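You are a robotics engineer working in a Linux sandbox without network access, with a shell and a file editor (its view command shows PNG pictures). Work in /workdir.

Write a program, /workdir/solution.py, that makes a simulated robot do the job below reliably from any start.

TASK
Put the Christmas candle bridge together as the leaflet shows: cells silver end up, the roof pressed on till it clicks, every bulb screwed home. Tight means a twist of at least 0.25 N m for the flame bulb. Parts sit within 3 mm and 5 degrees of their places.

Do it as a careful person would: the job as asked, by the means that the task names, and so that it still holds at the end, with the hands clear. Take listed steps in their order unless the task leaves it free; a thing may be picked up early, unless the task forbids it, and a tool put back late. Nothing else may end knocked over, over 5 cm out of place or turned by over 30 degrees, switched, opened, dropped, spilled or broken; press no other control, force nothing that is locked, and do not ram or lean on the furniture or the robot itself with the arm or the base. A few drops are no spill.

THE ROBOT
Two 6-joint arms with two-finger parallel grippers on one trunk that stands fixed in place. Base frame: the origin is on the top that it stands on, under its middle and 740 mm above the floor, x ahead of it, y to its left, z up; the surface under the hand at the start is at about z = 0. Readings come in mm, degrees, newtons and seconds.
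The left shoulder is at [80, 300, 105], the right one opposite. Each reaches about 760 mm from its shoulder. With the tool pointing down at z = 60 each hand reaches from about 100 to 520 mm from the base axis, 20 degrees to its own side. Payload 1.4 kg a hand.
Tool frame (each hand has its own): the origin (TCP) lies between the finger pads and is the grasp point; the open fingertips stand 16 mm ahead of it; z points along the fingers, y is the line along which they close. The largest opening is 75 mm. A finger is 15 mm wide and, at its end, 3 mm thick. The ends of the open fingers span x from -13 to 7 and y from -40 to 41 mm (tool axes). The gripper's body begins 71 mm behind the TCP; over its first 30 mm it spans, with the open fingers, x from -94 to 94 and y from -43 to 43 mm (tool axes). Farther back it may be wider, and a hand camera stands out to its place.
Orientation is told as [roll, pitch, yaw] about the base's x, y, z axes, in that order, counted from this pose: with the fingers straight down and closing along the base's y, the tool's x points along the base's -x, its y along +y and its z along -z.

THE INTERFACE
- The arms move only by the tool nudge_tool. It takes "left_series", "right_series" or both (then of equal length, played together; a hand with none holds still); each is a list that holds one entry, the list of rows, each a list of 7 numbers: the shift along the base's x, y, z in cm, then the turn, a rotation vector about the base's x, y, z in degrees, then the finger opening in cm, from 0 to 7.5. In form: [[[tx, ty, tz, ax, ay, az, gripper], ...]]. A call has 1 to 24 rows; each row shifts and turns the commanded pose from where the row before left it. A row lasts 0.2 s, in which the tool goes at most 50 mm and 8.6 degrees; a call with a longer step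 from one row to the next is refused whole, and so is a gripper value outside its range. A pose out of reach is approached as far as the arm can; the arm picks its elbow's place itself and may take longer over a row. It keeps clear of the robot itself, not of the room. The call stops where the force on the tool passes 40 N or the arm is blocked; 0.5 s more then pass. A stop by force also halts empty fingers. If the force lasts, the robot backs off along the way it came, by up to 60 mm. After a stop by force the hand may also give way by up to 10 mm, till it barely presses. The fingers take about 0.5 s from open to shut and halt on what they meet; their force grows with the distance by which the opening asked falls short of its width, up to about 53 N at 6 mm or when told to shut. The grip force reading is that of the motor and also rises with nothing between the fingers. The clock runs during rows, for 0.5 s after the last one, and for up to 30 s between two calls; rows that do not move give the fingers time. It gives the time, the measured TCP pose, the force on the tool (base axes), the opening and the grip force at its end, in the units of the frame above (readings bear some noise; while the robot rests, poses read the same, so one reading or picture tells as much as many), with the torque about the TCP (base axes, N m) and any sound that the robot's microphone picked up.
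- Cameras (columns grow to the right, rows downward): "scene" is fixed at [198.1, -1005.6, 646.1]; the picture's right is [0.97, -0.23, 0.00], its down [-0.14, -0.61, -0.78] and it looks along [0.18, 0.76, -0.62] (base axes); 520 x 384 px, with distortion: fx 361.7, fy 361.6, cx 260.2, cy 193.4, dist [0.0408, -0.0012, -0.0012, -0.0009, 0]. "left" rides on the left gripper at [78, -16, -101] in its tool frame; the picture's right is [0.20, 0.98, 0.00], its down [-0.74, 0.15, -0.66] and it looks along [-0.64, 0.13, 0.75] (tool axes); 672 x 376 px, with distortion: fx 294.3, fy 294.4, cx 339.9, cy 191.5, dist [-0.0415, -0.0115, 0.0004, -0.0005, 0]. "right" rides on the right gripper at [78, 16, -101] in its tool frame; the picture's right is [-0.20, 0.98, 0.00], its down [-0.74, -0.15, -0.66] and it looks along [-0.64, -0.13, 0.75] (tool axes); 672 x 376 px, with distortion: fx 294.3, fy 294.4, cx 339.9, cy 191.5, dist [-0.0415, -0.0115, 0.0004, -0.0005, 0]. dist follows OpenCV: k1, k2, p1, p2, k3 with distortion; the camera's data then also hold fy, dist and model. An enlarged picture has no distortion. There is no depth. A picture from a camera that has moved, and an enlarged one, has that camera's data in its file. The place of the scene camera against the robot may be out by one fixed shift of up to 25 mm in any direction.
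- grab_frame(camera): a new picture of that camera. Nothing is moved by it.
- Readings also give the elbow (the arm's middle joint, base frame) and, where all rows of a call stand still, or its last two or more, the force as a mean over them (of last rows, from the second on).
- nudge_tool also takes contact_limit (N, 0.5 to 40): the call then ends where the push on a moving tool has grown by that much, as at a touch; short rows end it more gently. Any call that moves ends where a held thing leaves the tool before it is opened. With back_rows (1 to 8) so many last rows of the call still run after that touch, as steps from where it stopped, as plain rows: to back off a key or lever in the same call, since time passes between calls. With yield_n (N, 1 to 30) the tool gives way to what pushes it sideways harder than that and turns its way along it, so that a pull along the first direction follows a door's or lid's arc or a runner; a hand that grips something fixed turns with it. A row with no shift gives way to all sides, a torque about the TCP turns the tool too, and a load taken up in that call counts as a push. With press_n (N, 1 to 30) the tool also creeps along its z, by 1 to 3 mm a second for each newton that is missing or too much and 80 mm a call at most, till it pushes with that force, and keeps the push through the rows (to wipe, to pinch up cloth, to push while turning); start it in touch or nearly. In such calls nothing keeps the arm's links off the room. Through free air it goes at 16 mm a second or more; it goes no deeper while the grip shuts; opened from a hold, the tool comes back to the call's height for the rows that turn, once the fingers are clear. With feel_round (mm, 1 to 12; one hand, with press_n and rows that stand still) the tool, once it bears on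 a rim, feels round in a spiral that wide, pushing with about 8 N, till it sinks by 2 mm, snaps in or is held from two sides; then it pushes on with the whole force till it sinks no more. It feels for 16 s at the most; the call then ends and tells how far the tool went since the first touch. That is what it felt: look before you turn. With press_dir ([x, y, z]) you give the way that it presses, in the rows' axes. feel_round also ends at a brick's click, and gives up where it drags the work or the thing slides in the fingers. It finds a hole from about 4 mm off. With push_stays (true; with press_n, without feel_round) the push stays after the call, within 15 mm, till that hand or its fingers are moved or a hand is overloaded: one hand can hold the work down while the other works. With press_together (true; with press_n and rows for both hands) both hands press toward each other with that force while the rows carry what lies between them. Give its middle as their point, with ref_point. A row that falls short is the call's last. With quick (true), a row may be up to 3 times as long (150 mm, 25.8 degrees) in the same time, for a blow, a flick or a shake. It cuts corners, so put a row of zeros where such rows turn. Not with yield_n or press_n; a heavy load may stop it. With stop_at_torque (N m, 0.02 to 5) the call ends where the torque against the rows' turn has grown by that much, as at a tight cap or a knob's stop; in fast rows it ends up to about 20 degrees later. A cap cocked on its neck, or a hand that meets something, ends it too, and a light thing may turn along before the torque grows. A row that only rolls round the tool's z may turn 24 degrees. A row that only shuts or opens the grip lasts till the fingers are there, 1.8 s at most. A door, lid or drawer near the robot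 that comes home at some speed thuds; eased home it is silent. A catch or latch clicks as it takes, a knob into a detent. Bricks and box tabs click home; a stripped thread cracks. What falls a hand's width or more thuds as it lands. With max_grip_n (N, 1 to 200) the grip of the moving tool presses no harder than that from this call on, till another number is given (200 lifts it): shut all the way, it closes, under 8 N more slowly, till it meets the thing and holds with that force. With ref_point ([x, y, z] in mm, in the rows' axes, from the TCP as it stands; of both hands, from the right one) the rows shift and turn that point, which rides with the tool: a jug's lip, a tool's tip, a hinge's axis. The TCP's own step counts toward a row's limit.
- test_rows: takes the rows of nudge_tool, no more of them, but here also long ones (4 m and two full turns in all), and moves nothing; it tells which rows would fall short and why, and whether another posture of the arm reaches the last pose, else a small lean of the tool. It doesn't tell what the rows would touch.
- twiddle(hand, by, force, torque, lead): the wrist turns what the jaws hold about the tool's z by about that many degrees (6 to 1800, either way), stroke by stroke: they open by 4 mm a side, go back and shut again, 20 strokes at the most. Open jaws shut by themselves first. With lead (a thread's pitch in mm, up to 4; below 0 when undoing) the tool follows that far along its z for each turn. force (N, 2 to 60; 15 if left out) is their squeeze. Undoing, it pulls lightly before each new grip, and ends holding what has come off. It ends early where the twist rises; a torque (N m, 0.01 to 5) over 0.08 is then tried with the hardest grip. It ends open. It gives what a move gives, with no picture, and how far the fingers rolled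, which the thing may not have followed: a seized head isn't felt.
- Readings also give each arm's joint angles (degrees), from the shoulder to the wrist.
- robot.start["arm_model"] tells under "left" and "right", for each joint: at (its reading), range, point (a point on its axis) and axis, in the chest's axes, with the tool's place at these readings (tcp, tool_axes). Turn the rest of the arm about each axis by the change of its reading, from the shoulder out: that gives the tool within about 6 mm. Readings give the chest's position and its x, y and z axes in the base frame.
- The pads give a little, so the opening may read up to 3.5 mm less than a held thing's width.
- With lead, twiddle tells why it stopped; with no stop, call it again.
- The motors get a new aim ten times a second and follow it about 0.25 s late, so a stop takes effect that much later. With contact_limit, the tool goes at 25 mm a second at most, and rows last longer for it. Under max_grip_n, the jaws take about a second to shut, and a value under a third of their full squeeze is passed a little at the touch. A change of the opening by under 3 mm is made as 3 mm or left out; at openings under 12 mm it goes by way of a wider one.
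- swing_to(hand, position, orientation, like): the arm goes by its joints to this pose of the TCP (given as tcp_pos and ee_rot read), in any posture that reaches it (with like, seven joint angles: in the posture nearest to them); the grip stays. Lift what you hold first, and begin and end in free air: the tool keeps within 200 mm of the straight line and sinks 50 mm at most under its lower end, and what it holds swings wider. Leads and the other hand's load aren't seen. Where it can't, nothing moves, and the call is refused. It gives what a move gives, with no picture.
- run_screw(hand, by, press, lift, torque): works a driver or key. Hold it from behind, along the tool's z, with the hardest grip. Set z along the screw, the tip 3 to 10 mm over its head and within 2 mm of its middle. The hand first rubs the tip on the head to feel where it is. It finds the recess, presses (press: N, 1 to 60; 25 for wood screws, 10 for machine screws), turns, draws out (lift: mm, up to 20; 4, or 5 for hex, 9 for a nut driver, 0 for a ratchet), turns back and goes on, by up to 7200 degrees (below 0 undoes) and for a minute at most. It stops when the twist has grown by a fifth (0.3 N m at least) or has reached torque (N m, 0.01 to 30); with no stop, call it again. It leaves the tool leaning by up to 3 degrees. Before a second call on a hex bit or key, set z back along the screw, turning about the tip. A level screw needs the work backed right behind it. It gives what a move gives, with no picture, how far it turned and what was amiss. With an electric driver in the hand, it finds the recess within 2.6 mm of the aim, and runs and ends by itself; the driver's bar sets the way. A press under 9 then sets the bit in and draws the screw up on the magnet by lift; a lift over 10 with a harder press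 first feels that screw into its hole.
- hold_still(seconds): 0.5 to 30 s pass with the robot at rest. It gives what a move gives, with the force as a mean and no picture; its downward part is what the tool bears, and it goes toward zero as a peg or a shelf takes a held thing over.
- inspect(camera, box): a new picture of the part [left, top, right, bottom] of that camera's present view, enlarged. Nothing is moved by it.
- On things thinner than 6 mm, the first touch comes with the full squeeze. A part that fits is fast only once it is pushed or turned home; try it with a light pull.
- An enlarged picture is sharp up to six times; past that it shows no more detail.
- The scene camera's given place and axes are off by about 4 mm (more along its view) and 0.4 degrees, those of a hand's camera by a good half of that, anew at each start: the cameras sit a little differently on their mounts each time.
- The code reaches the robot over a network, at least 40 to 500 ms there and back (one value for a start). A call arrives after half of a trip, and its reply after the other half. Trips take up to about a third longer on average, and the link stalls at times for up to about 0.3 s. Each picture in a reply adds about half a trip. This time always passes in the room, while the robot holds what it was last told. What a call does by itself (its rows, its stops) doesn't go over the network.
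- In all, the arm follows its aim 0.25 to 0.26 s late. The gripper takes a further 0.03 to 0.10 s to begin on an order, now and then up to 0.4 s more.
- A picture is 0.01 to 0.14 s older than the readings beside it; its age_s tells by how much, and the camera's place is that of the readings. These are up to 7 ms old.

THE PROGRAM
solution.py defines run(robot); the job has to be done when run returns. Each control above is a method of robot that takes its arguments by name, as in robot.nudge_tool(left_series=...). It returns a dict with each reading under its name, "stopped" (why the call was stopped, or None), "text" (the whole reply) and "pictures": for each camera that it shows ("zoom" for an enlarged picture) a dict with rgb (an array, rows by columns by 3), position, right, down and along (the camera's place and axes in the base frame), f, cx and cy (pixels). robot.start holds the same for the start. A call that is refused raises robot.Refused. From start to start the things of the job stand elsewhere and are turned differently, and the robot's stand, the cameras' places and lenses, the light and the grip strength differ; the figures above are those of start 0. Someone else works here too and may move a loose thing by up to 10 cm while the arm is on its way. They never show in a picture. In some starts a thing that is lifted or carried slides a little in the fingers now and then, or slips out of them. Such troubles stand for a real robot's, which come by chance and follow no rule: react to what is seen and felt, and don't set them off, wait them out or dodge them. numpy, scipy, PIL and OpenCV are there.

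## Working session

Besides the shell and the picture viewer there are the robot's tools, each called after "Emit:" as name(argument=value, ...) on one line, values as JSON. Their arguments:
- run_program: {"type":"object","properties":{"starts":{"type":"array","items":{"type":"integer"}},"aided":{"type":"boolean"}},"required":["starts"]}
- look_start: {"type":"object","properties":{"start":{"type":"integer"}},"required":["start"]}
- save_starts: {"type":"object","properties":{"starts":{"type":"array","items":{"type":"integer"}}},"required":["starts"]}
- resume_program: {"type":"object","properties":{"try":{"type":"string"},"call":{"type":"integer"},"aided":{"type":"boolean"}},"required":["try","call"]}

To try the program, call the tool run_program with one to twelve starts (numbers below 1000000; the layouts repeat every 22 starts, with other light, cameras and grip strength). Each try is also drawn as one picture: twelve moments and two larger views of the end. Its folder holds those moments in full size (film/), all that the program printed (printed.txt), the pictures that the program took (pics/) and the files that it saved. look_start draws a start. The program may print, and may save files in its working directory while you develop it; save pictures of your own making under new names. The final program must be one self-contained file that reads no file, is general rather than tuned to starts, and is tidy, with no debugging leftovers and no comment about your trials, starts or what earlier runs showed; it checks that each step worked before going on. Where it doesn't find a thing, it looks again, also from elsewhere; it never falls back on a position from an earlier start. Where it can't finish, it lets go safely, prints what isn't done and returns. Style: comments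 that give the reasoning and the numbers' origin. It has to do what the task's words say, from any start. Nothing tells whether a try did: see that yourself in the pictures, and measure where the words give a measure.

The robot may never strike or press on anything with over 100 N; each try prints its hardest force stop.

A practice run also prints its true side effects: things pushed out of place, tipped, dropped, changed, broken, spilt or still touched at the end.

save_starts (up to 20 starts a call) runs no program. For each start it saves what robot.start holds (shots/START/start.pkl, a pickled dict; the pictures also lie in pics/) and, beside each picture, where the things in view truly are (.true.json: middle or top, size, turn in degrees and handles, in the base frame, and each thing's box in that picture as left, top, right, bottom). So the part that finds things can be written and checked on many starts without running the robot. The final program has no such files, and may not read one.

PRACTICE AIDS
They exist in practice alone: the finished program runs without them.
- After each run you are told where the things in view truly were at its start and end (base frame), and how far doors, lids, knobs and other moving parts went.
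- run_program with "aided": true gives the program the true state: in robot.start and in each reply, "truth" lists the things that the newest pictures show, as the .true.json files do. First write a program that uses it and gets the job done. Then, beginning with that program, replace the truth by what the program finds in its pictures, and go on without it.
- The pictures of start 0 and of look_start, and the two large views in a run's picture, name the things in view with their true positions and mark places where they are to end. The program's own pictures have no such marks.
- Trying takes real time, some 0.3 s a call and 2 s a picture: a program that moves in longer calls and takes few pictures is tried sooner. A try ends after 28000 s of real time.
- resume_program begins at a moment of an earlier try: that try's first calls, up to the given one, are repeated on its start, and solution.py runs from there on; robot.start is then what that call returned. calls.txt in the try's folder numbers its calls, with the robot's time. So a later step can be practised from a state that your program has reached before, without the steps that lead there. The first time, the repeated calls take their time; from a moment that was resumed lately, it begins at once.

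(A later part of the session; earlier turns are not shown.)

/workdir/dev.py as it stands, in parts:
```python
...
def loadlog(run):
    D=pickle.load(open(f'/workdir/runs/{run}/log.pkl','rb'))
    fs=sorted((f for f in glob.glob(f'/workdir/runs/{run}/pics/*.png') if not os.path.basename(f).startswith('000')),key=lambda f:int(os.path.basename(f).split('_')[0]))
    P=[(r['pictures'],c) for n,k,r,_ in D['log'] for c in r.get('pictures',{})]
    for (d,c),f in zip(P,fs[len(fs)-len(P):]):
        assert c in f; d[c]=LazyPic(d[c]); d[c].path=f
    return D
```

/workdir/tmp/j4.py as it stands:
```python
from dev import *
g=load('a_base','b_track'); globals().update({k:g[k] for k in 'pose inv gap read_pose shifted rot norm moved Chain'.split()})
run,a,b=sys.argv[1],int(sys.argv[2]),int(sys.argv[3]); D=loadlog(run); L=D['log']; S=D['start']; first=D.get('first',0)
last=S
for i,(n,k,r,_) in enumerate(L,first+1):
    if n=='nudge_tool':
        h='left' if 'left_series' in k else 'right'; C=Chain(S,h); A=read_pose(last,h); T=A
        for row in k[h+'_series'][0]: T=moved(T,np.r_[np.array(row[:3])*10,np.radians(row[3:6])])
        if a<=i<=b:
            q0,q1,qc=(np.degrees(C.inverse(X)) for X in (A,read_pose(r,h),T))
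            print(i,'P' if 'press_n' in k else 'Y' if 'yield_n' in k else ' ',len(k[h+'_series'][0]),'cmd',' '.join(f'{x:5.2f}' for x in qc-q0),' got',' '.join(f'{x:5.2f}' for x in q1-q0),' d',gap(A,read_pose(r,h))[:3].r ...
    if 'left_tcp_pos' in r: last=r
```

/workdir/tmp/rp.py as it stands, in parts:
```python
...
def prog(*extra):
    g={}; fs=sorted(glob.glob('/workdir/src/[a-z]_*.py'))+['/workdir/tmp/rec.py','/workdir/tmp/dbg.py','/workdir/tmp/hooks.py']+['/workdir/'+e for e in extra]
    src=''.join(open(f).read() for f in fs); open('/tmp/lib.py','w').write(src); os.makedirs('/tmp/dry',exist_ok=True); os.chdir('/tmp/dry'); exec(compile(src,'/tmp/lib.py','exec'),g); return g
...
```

```bash
cd /workdir && sed -E 's/mean.*//; s/gap [0-9.]+ gf/gf/' runs/024_start5/dev.txt | cut -c1-150 | tail -n +121 | grep -v "twist.*, 0\.0[0-9]\] gf"; echo; for s in 0 6; do echo == $s;  sed -E 's/mean.*//; s/gap [0-9.]+ gf/gf/' runs/024_start$s/dev.txt | cut -c1-130 | grep -vE "twist.*, -?0\.0[0-9]?\] gf|stroke|checkpoint|\] left \[|M\[x"; done
```

```text
[262]   bulb 109 109 [-0.6, 0.9, 0.5] [1.7, -1.8]
[266]  stroke 6 F[4.3, 1.0, 1.7] M[-0.06, 0.24, 0.01] gf 22.7  
[271]   bulb 107 107 [-0.5, 0.7, -0.2] [1.5, -1.7]
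[275]  stroke 7 F[4.1, 0.6, 0.7] M[-0.02, 0.08, -0.01] gf 24.0  
[277]   twist 40.0 got [-0.6, 1.7, -0.9, -0.5, -0.2, -39.0] z 173.8 F[-1.0, -0.3, 6.8] M[0.06, 0.02, 0.25] gf 23.6   
[278]   twist 40.0 got [1.8, 1.7, -0.4, 0.1, -0.2, -39.9] z 173.4 F[-3.1, -2.2, 3.0] M[0.11, -0.09, 0.28] gf 22.3   
[280]   bulb 110 110 [-0.5, 0.7, -0.5] [1.8, -1.9]
[283]  stroke 8 F[-2.1, -0.6, -0.6] M[0.05, -0.03, -0.09] gf 23.4  
[284]   !! right stopped in row 4 (right hand): the torque grew by the amount asked; the commanded pose is now the measured one F[-2.7, -0.6, -0.4] M[
[284]   twist 40.0 got [-0.2, -0.4, -0.4, 0.2, -0.5, -16.6] z 174.6 F[-2.7, -0.6, -0.4] M[0.05, 0.0, -0.22] gf 23.7 stopped in row 4 (right hand): the
[286]   bulb 103 109 [-0.7, -1.0, -0.7] [1.9, 1.9]
[287] checkpoint 287 t 110.4 566.0 cpu 14
[287] cell 1 cost 1.3
[287] take cell right [247.0, -278.0, -0.0] tilt 0 lean 5 w 14
[295]   taken [-0.5, -0.1, -1.3, 0.0, 0.8, 1.3] 80/96 F[-0.2, 0.3, -1.8] M[-0.02, -0.04, -0.06] gf 18.2  
[295] thread cell 1 lean 6
[298]   sight [-2.1, -0.1, 11.2] tilt [1.1, -0.1] 78/79 195/252
[300]   sight [0.2, 1.1, 5.3] tilt [0.0, -0.5] 75/80 185/232
[302]   sight [-0.1, 0.8, 3.4] tilt [0.1, -0.6] 77/80 180/228
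[304]   sight [1.1, 1.1, 4.4] tilt [0.0, -0.9] 79/80 178/226
[306]   sight [1.5, 0.1, 4.7] tilt [0.0, -0.7] 75/79 186/221
[308]   sight [1.2, -0.0, 2.9] tilt [0.4, -0.6] 73/80 193/225
[310]   sight [0.3, -0.4, 2.9] tilt [0.4, -0.6] 76/79 195/229
[312]   sight [0.3, -0.4, 2.9] tilt [0.4, -0.6] 77/80 196/228
[313]   swing [0.2, -1.1, -3.9] tilt [1.3, 0.3] F[-2.9, -0.2, -1.2] M[0.01, 0.02, -0.03] gf 22.9  
[314]   press 5  5.1 [-0.3, -1.4, -8.9] tilt [1.5, 0.4] F[-0.1, -0.3, 1.6] M[0.01, 0.05, 0.0] gf 22.9  
[315]   sight [-0.2, -0.8, -8.8] tilt [1.4, 0.3] 40/44 149/189
[316]   press 8 (12,) 23.4 [0.4, -1.3, -32.0] tilt [1.4, 0.7] F[-0.1, 1.4, 10.5] M[0.1, 0.06, 0.0] gf 23.2  
[317]   press 8 (4,) -0.1 [0.5, -0.9, -31.9] tilt [1.3, 0.7] F[-1.5, 0.3, 8.5] M[0.01, 0.07, 0.0] gf 23.5  
[320]   done 45 51 [-0.0, -0.5, -1.8] [-1.7, 2.3]
[320] checkpoint 320 t 110.4 603.9 cpu 15
[320] dish 5 cost 1.2
[320] take dish right [228.0, 48.0, 0.0] tilt 0 lean 15 w 41.3
[330]   taken [0.6, -0.2, -0.7, 0.5, 2.9, 1.3] 100/121 F[0.0, 0.6, -3.4] M[-0.01, -0.04, -0.06] gf 16.5  
[330] thread dish 5 lean 18
[333]   sight [3.6, -1.4, 10.7] tilt [0.1, -0.3] 101/121 61/61
[335]   sight [-1.3, -2.2, 3.4] tilt [1.1, 0.5] 99/121 33/42
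[337]   sight [0.2, 0.6, 3.1] tilt [1.0, 0.4] 98/121 48/48
[339]   sight [0.3, 0.8, 3.1] tilt [1.0, 0.2] 99/121 51/52
[341]   sight [0.1, 0.5, 2.9] tilt [1.0, 0.3] 98/121 49/49
[343]   sight [0.0, 0.5, 2.7] tilt [1.0, 0.3] 100/121 47/47
[344]   swing [-0.0, 0.1, -3.6] tilt [1.7, 1.0] F[-3.5, -2.4, -2.6] M[-0.02, 0.01, -0.01] gf 16.4  
[345]   press 5  7.6 [-0.4, -0.5, -11.1] tilt [1.9, 1.2] F[0.2, 0.8, 1.8] M[0.02, 0.04, -0.02] gf 16.6  
[346]   sight [-0.4, 0.2, -11.0] tilt [1.9, 1.2] 99/121 69/76
[347]   press 8 (23,) 56.3 [0.2, 0.4, -67.0] tilt [1.9, 1.4] F[-3.4, -1.8, 6.0] M[0.0, -0.1, 0.03] gf 17.3  
[350]   done 37 59 [1.6, 2.2, -1.9] [2.5, 0.6]
[350] checkpoint 350 t 110.4 640.3 cpu 17
[350] sleeve 5 cost 0.1
[350] take sleeve right [379.0, 27.0, 12.0] tilt 0 lean 35 w 21.6
[358]   taken [-2.5, -0.2, -1.8, 1.1, -1.6, 1.1] 111/114 F[0.1, -0.2, -1.8] M[0.07, -0.01, -0.05] gf 16.9  
[358] thread sleeve 5 lean 33
[361]   sight [-0.8, -0.3, 10.6] tilt [-0.1, 0.1] 86/86 310/333
[363]   sight [0.2, 0.2, 3.0] tilt [0.9, 0.8] 92/92 283/301
[364]   swing [0.1, -0.2, -3.5] tilt [1.5, 1.3] F[-0.7, 0.3, 0.1] M[0.0, 0.05, 0.02] gf 16.4  
[365]   press 5  12.2 [-0.1, -0.3, -15.6] tilt [1.8, 1.4] F[1.9, 2.4, 1.2] M[-0.03, 0.05, -0.02] gf 16.1  
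[366]   sight [0.2, -0.8, -15.5] tilt [1.8, 1.4] 106/106 268/300
[367]   press 8 (20,) 28.5 [-0.2, -2.0, -43.9] tilt [2.0, 1.6] F[-2.0, 0.4, 4.2] M[0.08, -0.11, 0.01] gf 16.7  
[368]   press 8 (10,) 18.0 [-0.9, -2.5, -61.8] tilt [2.2, 1.7] F[-0.8, 0.5, 1.8] M[0.08, -0.02, 0.03] gf 17.2  
[369]   press 8 (4,) 1.9 [-0.2, -2.9, -63.7] tilt [2.0, 1.9] F[-4.8, -2.8, 8.6] M[0.14, -0.02, 0.03] gf 17.0  
[372]   done 135 136 [-1.2, -0.4, 0.2] [1.0, -0.4]
[372] checkpoint 372 t 110.4 673.2 cpu 18

== 0
[48] bulb 1 cost 0.2
[48] take bulb right [307.0, -435.0, 10.0] tilt 90 lean 70 w 20.6
[57]   taken [1.3, -0.1, -0.6, -0.0, -1.1, -0.1] 63/63 F[-1.5, 1.1, -0.6] M[0.01, -0.03, -0.02] gf 15.7  
[60]   sight [0.8, 1.8, 27.1] tilt [3.9, -4.9] 37/39 116/127
[60] lean 75
[62]   sight [-1.4, -0.6, 1.6] tilt [0.5, -0.5] 51/56 83/83
[64]   sight [0.1, -0.3, 5.0] tilt [0.4, -0.8] 47/54 88/88
[65]   swing [-0.5, -1.7, -1.3] tilt [1.8, 0.1] F[-2.2, 2.3, 5.1] M[0.05, 0.09, 0.02] gf 16.3  
[66]   press 5  0.3 [-0.2, -1.9, -1.6] tilt [1.8, 0.3] F[-2.3, 3.5, 5.7] M[0.05, 0.11, 0.03] gf 16.3  
[67]   sight [0.1, -0.4, -1.0] tilt [2.0, -0.1] 52/58 77/78
[68]   press 5 (8,) 0.6 [0.9, -1.2, -1.8] tilt [1.5, 0.1] F[-3.0, 5.3, 4.6] M[0.03, 0.08, -0.06] gf 16.4  
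[69]   sight [0.6, -1.1, -1.9] tilt [1.7, -0.2] 56/59 66/75
[72]   bulb 114 118 [-0.0, -0.3, 4.2] [-0.8, 1.4]
[72] right [(8, 9), (24, 29), (20, 31), (19, 31), (18, 32), (18, 32), (17, 32), (15, 34), (15, 34), (15, 34)]
[72] screw right lean 5 n 13
[75]   bulb 88 92 [-0.7, -0.6, 4.8] [0.1, 0.2]
[85]   bulb 90 93 [-0.3, 0.9, 3.6] [0.5, -1.1]
[95]   bulb 95 96 [-0.5, 1.4, 3.6] [0.4, -1.2]
[103]   bulb 95 96 [-0.5, 1.2, 2.9] [0.4, -1.4]
[112]   bulb 96 96 [-0.4, 1.3, 2.3] [0.4, -1.5]
[120]   bulb 95 96 [-0.5, 1.4, 1.9] [0.4, -1.6]
[131]   bulb 97 98 [-0.5, 1.6, 1.6] [0.4, -1.5]
[142]   bulb 96 97 [-0.5, 1.4, 0.8] [0.3, -1.4]
[147]   !! right stopped in row 8 (right hand): the torque grew by the amount asked; the commanded pose is now the measured one F[
[149]   bulb 97 97 [-0.9, 0.4, -0.3] [1.4, -1.1]
[150] bulb 3 cost 0.4
[150] take bulb right [194.0, -525.0, 10.0] tilt 90 lean 75 w 20.6
[158]   taken [-0.4, 0.1, -0.3, 0.0, -0.8, 0.0] 55/55 F[-1.5, 0.5, -0.9] M[0.0, -0.03, 0.02] gf 16.7  
[162]   sight [1.2, -0.9, 22.7] tilt [0.5, 0.2] 33/36 83/86
[162] lean 74
[164]   sight [0.2, 0.1, 2.9] tilt [-0.7, -0.0] 47/52 69/75
[166]   sight [0.6, 0.4, 4.9] tilt [-1.1, -0.2] 46/51 71/75
[168]   sight [-0.8, 0.9, 3.3] tilt [-0.9, -0.4] 48/53 68/73
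[170]   sight [-1.9, 1.0, 2.8] tilt [-1.0, -0.7] 49/54 68/76
[172]   sight [0.2, 0.3, 2.8] tilt [-1.0, -0.9] 47/52 74/82
[174]   sight [-1.1, -0.1, 3.7] tilt [-1.3, -1.0] 46/51 73/81
[175]   swing [0.3, 0.2, -3.1] tilt [0.4, -1.5] F[-2.0, 3.6, -1.8] M[-0.07, 0.02, -0.03] gf 15.1  
[176]   press 5  2.7 [-0.5, 3.0, -5.6] tilt [-0.3, -2.5] F[-1.3, -2.4, 4.5] M[0.0, 0.05, -0.01] gf 16.4  
[177]   sight [0.5, 1.3, -4.7] tilt [-0.8, -2.3] 52/57 57/65
[178]   press 5 (8,) 0.4 [0.4, 1.8, -5.1] tilt [-1.2, -2.6] F[-1.5, -3.4, 6.4] M[-0.06, 0.07, -0.06] gf 16.6  
[179]   sight [0.8, 1.7, -4.6] tilt [-1.4, -2.6] 52/57 62/68
[182]   bulb 98 103 [1.9, 3.3, 4.6] [-2.8, -5.6]
[182] right [(0, 35), (0, 35), (9, 26), (13, 24), (15, 23), (15, 23), (15, 23), (15, 23), (15, 23), (15, 23)]
[182] screw right lean 15 n 13
[183]   !! right out of reach F[-2.4, -0.5, 0.2] M[0.0, -0.05, 0.04] gf 0.0  {'right hand out of reach, approached as far as the a
[183] cell 1 cost 1.3
[183] take cell right [198.0, -478.0, -0.0] tilt 0 lean 5 w 14
[194]   taken [-0.6, 0.6, -1.2, -0.8, -0.4, -0.3] 64/98 F[0.7, -0.7, -1.8] M[-0.02, 0.01, 0.02] gf 25.3  
[194] thread cell 1 lean 5
[198]   sight [-1.3, -0.4, 9.2] tilt [0.5, 1.4] 79/81 290/307
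[200]   sight [-0.0, -2.1, 2.1] tilt [-0.2, 1.4] 70/83 185/304
[202]   sight [0.3, -0.9, 3.6] tilt [-0.7, 0.3] 77/81 269/312
[204]   sight [1.0, -0.3, 3.7] tilt [-0.9, 0.2] 77/81 196/318
[206]   sight [0.9, 0.6, 3.7] tilt [-1.0, 0.1] 78/81 285/315
[207]   swing [1.0, 0.3, 0.9] tilt [-0.1, 0.7] F[-1.2, -0.1, 12.2] M[0.14, 0.04, 0.03] gf 25.4  
[208]   press 5  -0.5 [1.1, 0.6, 1.4] tilt [-0.1, 0.8] F[-1.3, -1.7, 5.4] M[0.06, 0.03, 0.01] gf 25.2  
[209]   sight [0.8, -1.0, 0.9] tilt [0.3, 1.6] 68/84 277/307
[210]   swing [0.9, 0.8, 8.4] tilt [-0.9, 0.6] F[2.2, 1.0, 0.9] M[-0.05, 0.04, 0.02] gf 24.9  
[211]   sight [0.4, 0.5, 7.9] tilt [-0.7, 1.1] 68/84 289/323
[213]   sight [0.3, -2.1, 6.7] tilt [-0.4, 1.8] 65/90 239/325
[215]   sight [-0.7, -3.6, 3.2] tilt [0.1, 3.6] 67/91 255/300
[217]   sight [-0.8, -3.0, 2.4] tilt [1.4, 4.7] 69/97 249/314
[219]   sight [-0.7, -3.7, 3.8] tilt [-0.2, 3.8] 62/103 294/335
[221]   sight [-1.2, -3.4, 2.3] tilt [1.5, 5.2] 67/105 271/312
[223]   sight [-1.5, -3.5, 1.9] tilt [1.5, 6.1] 66/109 204/327
[225]   sight [-0.7, -1.1, 3.9] tilt [-0.1, 0.7] 57/109 267/322
[227]   sight [-0.0, -1.3, 4.0] tilt [-0.2, 0.6] 61/113 254/321
[228]   swing [-0.2, -1.1, -2.6] tilt [1.2, 0.6] F[-0.2, 0.8, 0.5] M[-0.02, 0.04, -0.01] gf 25.4  
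[229]   press 5  5.9 [-1.8, -1.1, -8.4] tilt [1.3, 0.6] F[0.1, -1.3, 10.5] M[0.06, 0.13, -0.01] gf 25.0  
[230]   sight [0.7, 3.8, -7.6] tilt [-1.0, -4.1] 54/65 222/346
[231]   press 8 (12,) 0.2 [1.1, 3.7, -7.7] tilt [-1.0, -4.1] F[-1.7, -1.6, 6.7] M[0.04, 0.11, -0.03] gf 25.4  
[234]   done 10 50 [-0.8, 1.3, 2.8] [-1.0, -2.0]
[234] dish 5 cost 1.3
[234] take dish right [181.0, -182.0, -0.0] tilt 0 lean 20 w 41.3
[245]   taken [-0.3, -0.1, -1.6, -0.2, -0.1, -0.9] 115/115 F[-0.7, -0.3, -0.8] M[0.0, 0.01, -0.02] gf 16.3  
[245] thread dish 5 lean 20
[248]   sight [0.3, -0.7, 8.6] tilt [0.6, 0.7] 116/116 52/52
[250]   sight [-0.4, -1.4, 0.9] tilt [0.6, 1.6] 96/115 33/33
[252]   sight [-0.1, -1.3, 2.9] tilt [0.3, 1.6] 96/114 36/36
[254]   sight [1.3, 0.3, 4.3] tilt [0.0, 1.5] 98/117 42/42
[256]   sight [0.1, -0.4, 3.2] tilt [0.2, 1.5] 97/114 37/37
[257]   swing [-0.3, 0.2, -1.3] tilt [0.7, 1.8] F[-1.6, -1.7, -0.9] M[-0.05, -0.01, -0.01] gf 16.2  
[258]   press 5  8.9 [-0.3, 0.0, -10.2] tilt [0.8, 1.9] F[0.8, 0.5, 1.1] M[-0.01, -0.02, 0.02] gf 16.0  
[259]   sight [0.6, 1.5, -10.4] tilt [0.8, 2.0] 96/114 35/35
[260]   press 8 (23,) 57.0 [0.8, 1.1, -67.1] tilt [0.6, 1.9] F[-3.8, -3.1, 6.9] M[0.04, -0.1, -0.04] gf 15.6  
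[263]   done 39 60 [2.3, 2.7, -2.2] [1.4, 1.1]
[263] sleeve 5 cost 0.1
[263] take sleeve right [217.0, 96.0, 0.0] tilt 0 lean 35 w 21.6
[273]   taken [-1.1, -0.4, 1.8, -0.1, -2.0, -0.9] 121/122 F[-0.1, 0.1, -3.3] M[0.03, 0.0, 0.03] gf 9.4  
[273] thread sleeve 5 lean 33
[276]   sight [-0.2, 0.1, 9.7] tilt [0.7, -0.9] 93/93 325/344
[278]   sight [-1.9, 1.1, 1.1] tilt [0.6, -1.0] 101/101 284/300
[280]   sight [-1.0, 2.2, 3.3] tilt [0.4, -1.4] 101/101 279/300
[282]   sight [-0.6, 0.9, 4.0] tilt [0.4, -1.5] 99/99 308/326
[284]   sight [0.2, -0.6, 3.9] tilt [0.4, -1.6] 98/98 310/332
[286]   sight [0.3, -0.6, 4.2] tilt [0.3, -1.6] 96/96 312/332
[288]   sight [0.6, -0.4, 4.3] tilt [0.3, -1.6] 96/96 309/334
[290]   sight [0.2, -0.1, 4.4] tilt [0.2, -1.6] 97/97 312/334
[291]   swing [-0.4, 1.2, -4.0] tilt [1.1, -0.8] F[-1.6, -2.4, -1.0] M[-0.01, 0.03, 0.03] gf 10.3  
[292]   press 5  12.1 [-1.2, 0.6, -16.0] tilt [1.5, -0.6] F[2.4, 2.6, 1.3] M[-0.01, 0.06, 0.01] gf 9.6  
[293]   sight [-0.3, -0.1, -16.2] tilt [1.4, -0.6] 114/114 231/254
[294]   press 8 (20,) 47.6 [-0.6, -0.0, -63.5] tilt [1.3, -1.0] F[-1.1, 0.2, 5.4] M[-0.03, 0.1, -0.02] gf 9.4  
[297]   done 131 136 [-0.6, 0.5, -0.0] [0.6, -0.3]
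== 6
[49] bulb 1 cost 0.3
[49] take bulb right [276.0, -447.0, 11.0] tilt 89 lean 60 w 20.6
[59]   taken [-0.4, -0.2, 0.0, 0.2, 0.4, -0.1] 65/67 F[-0.3, -0.8, -0.8] M[-0.03, -0.05, -0.04] gf 16.9  
[63]   sight [-1.1, 1.7, 23.9] tilt [1.0, -0.1] 40/45 129/134
[63] lean 61
[65]   sight [-1.6, 0.4, 1.6] tilt [0.6, -0.6] 55/59 82/85
[67]   sight [-0.9, 0.5, 2.0] tilt [0.5, -0.8] 58/60 82/85
[69]   sight [0.2, 0.1, 3.2] tilt [0.2, -0.9] 56/59 82/85
[70]   swing [1.9, 0.1, -1.1] tilt [0.2, -1.0] F[-1.0, -0.6, 0.4] M[0.06, 0.03, 0.0] gf 17.2  
[71]   press 5  1.0 [6.3, -3.5, -1.6] tilt [-1.3, 0.6] F[-2.6, 1.0, 6.4] M[0.0, 0.08, -0.01] gf 16.4  
[72]   sight [5.9, -3.6, -0.2] tilt [-1.3, 0.7] 64/67 78/80
[73]   press 5 (8,) -0.2 [6.9, -4.4, -0.0] tilt [-1.7, 1.0] F[-1.4, 1.3, 5.6] M[0.02, -0.02, 0.01] gf 16.6  
[74]   sight [6.9, -4.3, 0.1] tilt [-1.7, 1.1] 59/64 84/84
[77]   bulb 12 115 [6.5, -5.3, 8.3] [0.3, 0.6]
[77] right [(7, 31), (24, 31), (20, 33), (19, 34), (18, 34), (18, 34), (17, 35), (17, 35), (17, 35), (16, 35)]
[77] screw right lean 5 n 13
[81]   bulb 7 92 [7.5, -6.9, 8.3] [-2.6, 3.0]
[88]   bulb 39 83 [16.2, -2.1, 10.8] [-14.1, 6.0]
[96]   twist 40.0 got [2.5, 1.3, -7.6, -0.1, -0.5, -40.0] z 122.2 F[2.7, 0.3, 7.1] M[0.06, 0.06, 0.11] gf 27.8   
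[99]   bulb 37 91 [16.9, 1.5, 9.9] [-14.3, 7.1]
[110]   bulb 34 71 [16.3, 8.4, 5.2] [-15.0, -1.4]
[119]   bulb 27 68 [16.7, 18.4, 7.7] [-28.3, -5.5]
[129]   bulb 24 83 [21.1, 22.0, 10.8] [-34.4, -4.4]
[139]   bulb 33 84 [26.0, 28.2, 13.8] [-39.9, -8.0]
[149]   bulb 29 89 [25.6, 33.7, 14.3] [-39.0, -13.0]
[160]   bulb 30 92 [25.0, 38.8, 17.0] [-38.1, -13.2]
[171]   bulb 27 90 [24.8, 44.7, 20.2] [-37.9, -18.3]
[173] bulb 3 cost 0.7
[173] take bulb right [342.0, -539.0, 10.0] tilt 90 lean 80 w 20.6
[186]   taken [-1.3, -0.0, -1.6, -0.0, -0.4, -0.3] 54/54 F[-0.3, -0.1, -1.9] M[-0.03, -0.05, 0.02] gf 16.5  
[189]   sight [2.1, 1.8, 25.1] tilt [0.5, 0.3] 34/34 108/108
[189] lean 79
[191]   sight [0.2, -1.6, 5.0] tilt [-0.3, -0.5] 47/48 75/76
[193]   sight [-0.2, -1.9, 3.5] tilt [-0.5, -0.3] 49/49 78/78
[195]   sight [-0.4, -1.0, 2.3] tilt [-0.4, -0.1] 50/50 71/72
[197]   sight [-0.0, -0.4, 3.3] tilt [-0.5, -0.2] 49/49 74/74
[198]   swing [0.4, 0.6, -2.1] tilt [-0.2, 0.5] F[-1.0, -2.6, -0.1] M[-0.01, 0.01, 0.01] gf 16.5  
[199]   press 5  4.2 [1.7, -1.0, -6.1] tilt [-0.8, 0.6] F[-5.3, -2.5, 3.2] M[-0.03, 0.07, 0.03] gf 17.0  
[200]   sight [1.0, -0.6, -4.9] tilt [-0.9, 0.3] 47/48 47/53
[201]   press 5 (8,) 0.4 [1.6, -0.6, -5.6] tilt [-1.3, 0.0] F[-5.4, -1.7, 5.1] M[-0.09, 0.01, 0.06] gf 16.5  
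[202]   sight [1.2, -0.5, -4.9] tilt [-0.9, -0.0] 50/51 48/55
[205]   bulb 88 92 [1.5, -0.6, 4.5] [-2.6, 0.6]
[205] right [(0, 35), (0, 35), (0, 35), (5, 3), (11, 0), (13, 35), (13, 35), (14, 34), (15, 34), (15, 34)]
[205] screw right lean 25 n 13
[206]   !! right out of reach F[-4.8, -2.2, -4.6] M[0.22, -0.34, -0.02] gf 0.2  {'right hand out of reach, approached as far as th
[206] cell 1 cost 1.3
[206] take cell right [192.0, -56.0, 0.0] tilt 0 lean 5 w 14
[211]   peer failed 12/99
[214] dish 5 cost 1.5
[214] take dish left [311.0, 248.0, 0.0] tilt 0 lean 20 w 41.3
[224]   taken [-0.0, 0.1, 0.7, 0.1, 2.2, -0.2] 97/118 F[0.2, -0.3, -1.8] M[-0.03, -0.03, 0.02] gf 16.7  
[224] thread dish 5 lean 22
[228]   sight [1.2, 1.8, 11.4] tilt [-0.1, 1.7] 118/119 251/309
[230]   sight [-0.9, -0.3, 5.0] tilt [-0.2, 0.6] 118/119 206/268
[232]   sight [-0.3, -0.9, 3.5] tilt [-0.2, 0.5] 117/119 213/264
[234]   sight [-0.5, -1.0, 2.8] tilt [-0.1, 0.6] 117/117 204/253
[236]   sight [-0.3, -0.8, 2.7] tilt [-0.1, 0.5] 116/117 203/251
[238]   sight [0.3, -0.7, 3.4] tilt [-0.2, 0.5] 119/119 206/259
[240]   sight [0.4, -0.8, 3.2] tilt [-0.2, 0.5] 119/119 207/257
[242]   sight [-0.9, 0.6, 1.3] tilt [0.1, 0.1] 117/118 168/217
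[244]   sight [-0.7, 0.5, 1.6] tilt [0.0, 0.2] 117/119 166/214
[245]   swing [-0.3, 1.5, -0.2] tilt [0.1, 0.1] F[1.1, -0.9, 4.3] M[0.0, 0.01, -0.02] gf 17.1  
[246]   press 5  1.6 [-0.8, 1.6, -1.8] tilt [0.3, 0.1] F[1.8, 0.3, 8.3] M[-0.05, -0.05, 0.01] gf 15.6  
[247]   sight [1.2, -1.6, -3.1] tilt [-3.3, 7.2] 96/122 135/155
[248]   press 8 (24,) 66.8 [1.7, -2.8, -68.9] tilt [-3.6, 7.7] F[0.5, -0.3, 9.6] M[0.07, 0.22, -0.01] gf 16.6  
[251]   done 113 118 [0.2, 0.1, 1.2] [0.4, -1.0]
[251] sleeve 5 cost 0.1
[251] take sleeve left [210.0, 303.0, -0.0] tilt 0 lean 35 w 21.6
[261]   taken [-0.9, 0.1, 1.0, 0.2, -0.9, 0.2] 121/122 F[0.0, -0.1, -1.2] M[-0.05, 0.02, -0.04] gf 9.7  
[261] thread sleeve 5 lean 34
[264]   sight [-1.1, 2.4, 10.2] tilt [0.1, -0.2] 93/94 464/478
[266]   sight [-1.7, 0.7, 2.4] tilt [-0.0, -0.3] 97/99 435/449
[268]   sight [-1.7, 0.5, 2.5] tilt [0.0, -0.3] 97/99 436/450
[270]   sight [-0.5, -0.1, 4.3] tilt [-0.2, -0.1] 89/96 449/467
[271]   swing [0.5, -0.5, -2.1] tilt [0.5, -0.4] F[-2.0, 0.5, -1.2] M[0.05, 0.03, 0.01] gf 9.2  
[272]   press 5  12.0 [0.7, -0.6, -14.0] tilt [0.6, -0.4] F[2.3, -0.3, 1.3] M[0.09, 0.04, -0.02] gf 9.2  
[273]   sight [0.8, -1.1, -13.5] tilt [0.5, -0.5] 112/113 329/351
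[274]   press 8 (21,) 52.4 [0.8, -2.6, -65.6] tilt [-0.2, -0.0] F[-2.3, 3.1, 8.5] M[0.05, 0.07, 0.01] gf 14.3  
[277]   done 123 136 [-0.5, -0.1, -0.2] [0.9, -1.0]
```

```bash
cd /workdir
R=runs/024_start0; python3 tools.py /tmp/o.png 3 0.66 $R/d0194_held.jpg $R/d0198_sight.jpg $R/d0209_sight.jpg $R/d0215_sight.jpg $R/d0223_sight.jpg $R/d0230_sight.jpg; ./py tmp/j4.py 024_start6 204 213; ./py - <<'E'
from dev import *
D=loadlog('024_start6'); print(D['log'][205][2]['text'][:700]); print(np.round(D['log'][205][1]['right_series'][0],1))
E
./py tmp/j4.py 024_start6 68 73
```

```text
204   5 cmd -0.21 -2.20 -6.02  7.45 -0.03 -0.17  got -0.15 -1.72 -5.34  6.05 -0.05 -0.27  d [ 2.1  1.5 32.1] F [1.1, 2.0, -1.5]
206   24 cmd -26.20 34.15 -78.09 96.72 -90.46 -88.46  got -24.47 28.58 -74.44 88.83 -84.53 -85.83  d [33.1 -1.1 24.2] F [-4.8, -2.2, -4.6]
207   15 cmd 35.47 -27.84 67.19 -19.79 12.91 -20.68  got 38.55 -25.67 66.84 -15.96 13.58 -16.24  d [-250.8   -7.  -154.5] F [-0.4, 2.7, -0.1]
210   6 cmd -0.80  2.56  5.10 -7.34 -0.55 -0.42  got -0.65  1.81  5.40 -7.13  0.29 -0.05  d [  4.1  -0.4 -31.4] F [-0.4, 0.4, 1.6]
212 Y 8 cmd -2.08  1.59 -2.54  0.01 -0.00 -0.02  got -2.04  1.82 -2.51 -0.46 -0.26 -0.57  d [13.3  9.5  1.8] F [-0.9, -2.2, -0.6]
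213 Y 3 cmd -0.14 -0.34  0.09  0.00  0.00  0.00  got -0.33 -0.06  0.01 -0.07 -0.08 -0.02  d [ 1.4 -0.4  0.2] F [-0.3, -0.5, -0.3]
t: 429.8
left_tcp_pos: [135.7, 581.0, 231.0]
left_ee_rot: [-0.4, -20.0, 75.3]
left_ft_force: [-0.4, -0.5, 0.3]
left_ft_torque: [-0.02, 0.0, 0.0]
left_finger_gap: 0.0
left_finger_force: 40.7
left_joint angles: [-75.1, 0.0, 0.0, 79.7, 80.3, 89.6, 0.2]
left_elbow: [65.1, 319.0, 368.9]
right_tcp_pos: [424.1, -36.3, 241.7]
right_ee_rot: [-16.5, -26.3, 102.8]
right_ft_force: [-4.8, -2.2, -4.6]
right_ft_torque: [0.22, -0.34, -0.02]
right_finger_gap: 28.9
right_finger_force: 0.2
right_joint angles: [34.4, 29.1, 0.0, 42.3, 82.5, 73.1, -60.6]
right_elbow: [182.0, -216.1, 336.0]
right hand out of reach, approached as far as the arm can: row 23 (row 23: joint 4 at its end (1 is at the shoulder); short b
[[ 0.8 -0.   2.6  0.7 -0.9  2.   3. ]
 [ 0.9 -0.2  3.4  0.2 -1.1  2.5  3. ]
 [ 0.4 -0.   1.1 -1.3  0.1  1.5  3. ]
 [ 0.6  0.5 -0.4 -5.2  2.5  2.8  3. ]
 [ 0.5  0.4 -0.2 -5.   2.4  3.   3. ]
 [ 0.5  0.3 -0.2 -4.9  2.4  3.1  3. ]
 [ 0.4  0.2 -0.2 -4.8  2.5  3.3  3. ]
 [ 0.4  0.2 -0.2 -4.6  2.5  3.4  3. ]
 [ 0.3  0.1 -0.3 -4.5  2.6  3.6  3. ]
 [ 0.3  0.  -0.3 -4.3  2.6  3.8  3. ]
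 [ 0.2 -0.  -0.3 -4.1  2.7  3.9  3. ]
 [ 0.1 -0.1 -0.3 -3.8  2.8  4.1  3. ]
 [ 0.  -0.1 -0.3 -3.6  2.9  4.3  3. ]
 [-0.  -0.2 -0.3 -3.3  3.   4.5  3. ]
 [-0.1 -0.2 -0.3 -2.9  3.1  4.7  3. ]
 [-0.2 -0.2 -0.3 -2.5  3.2  4.8  3. ]
 [-0.4 -0.3 -0.3 -2.1  3.2  5.   3. ]
 [-0.5 -0.3 -0.2 -1.6  3.3  5.1  3. ]
 [-0.6 -0.3 -0.2 -1.   3.4  5.2  3. ]
 [-0.7 -0.3 -0.1 -0.4  3.5  5.2  3. ]
 [-0.8 -0.3 -0.1  0.2  3.4  5.   3. ]
 [-0.5 -0.2  0.   0.4  1.9  2.8  3. ]
 [ 0.3  0.3 -1.6  0.7  3.4  1.7  3. ]
 [ 0.3  0.3 -1.6  0.8  3.2  1.3  3. ]]
68 Y 3 cmd -0.18 -0.14 -0.16 -0.00 -0.00 -0.00  got -0.03 -0.11  0.03 -0.16  0.27  0.06  d [ 0.7 -0.4  1.1] F [1.4, 1.4, -2.0]
70 Y 5 cmd  0.00  1.48  0.00  0.00  0.00  0.00  got -0.04  0.45  0.47 -0.99 -0.00 -0.08  d [ 1.4  0.9 -4.4] F [-1.0, -0.6, 0.4]
71 P 4 cmd  0.00  0.00  0.00  0.00  0.00  0.00  got -0.10  0.25  1.02 -1.48  2.18 -0.13  d [ 3.4 -3.6 -0.9] F [-2.6, 1.0, 6.4]
73 P 8 cmd  0.00  0.00  0.00  0.00  0.00  0.00  got  0.09  0.10  0.21 -0.20  0.73  0.13  d [ 0.6 -0.7  0.2] F [-1.4, 1.3, 5.6]
```

View /tmp/o.png

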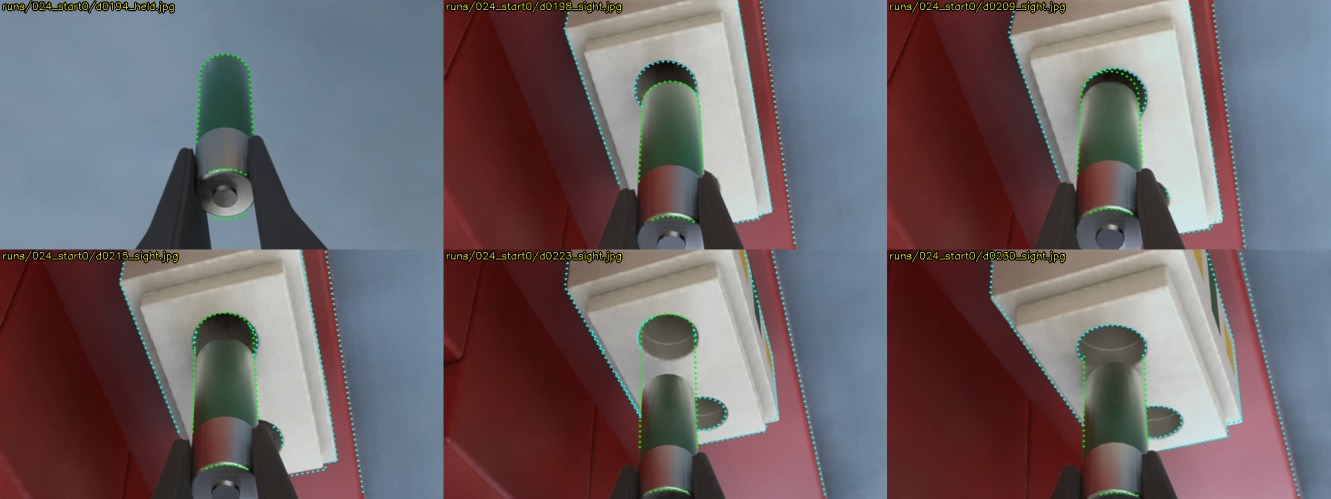

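```bash
cd /workdir && python3 tools.py /tmp/o.png 3 0.66 runs/024_start5/d0320_done.jpg runs/024_start5/d0350_done.jpg runs/024_start0/d0263_done.jpg runs/024_start6/d0069_sight.jpg runs/024_start6/d0072_sight.jpg runs/024_start0/d0067_sight.jpg runs/024_start5/d0150_bulb.jpg runs/023_start5/d0175_sight.jpg runs/023_start5/d0219_done.jpg; grep -c snap runs/023_start13/dev.txt; grep snap runs/023_start13/dev.txt | cut -c1-150;  ./py - <<'E'
from rp import *
g=prog()
for n in (53,76,158,203,287,320,372):
    c=g['load_state'](f'/workdir/runs/024_start5/state{n}.pkl',None); print(n,c.bridge.T[:3,3],round(np.degrees(g['yaw_of'](c.bridge.T)),2))
E
```

```text
2
[198]   !! right stopped in row 3 (right hand): it sank and bears again, or is held from two sides; the commanded pose is now the measured one F[-5.5,
[198]   press 5 {'feel_round': 3} [0.3, 1.4, -7.7] tilt [0.4, 0.6] F[-5.5, -2.5, -0.4] M[0.23, -0.57, -0.01] gap 42.5 gf 27.7 stopped in row 3 (right 
53 [ 410.35 -214.04    0.01] -1.12
76 [ 411.28 -212.82    0.01] -1.06
158 [ 410.57 -213.41    0.01] -1.18
203 [ 410.85 -216.41    0.02] -1.35
287 [ 410.98 -217.2     0.02] -1.51
320 [ 411.1  -217.35    0.03] -1.54
372 [ 411.07 -216.48    0.03] -1.42
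```

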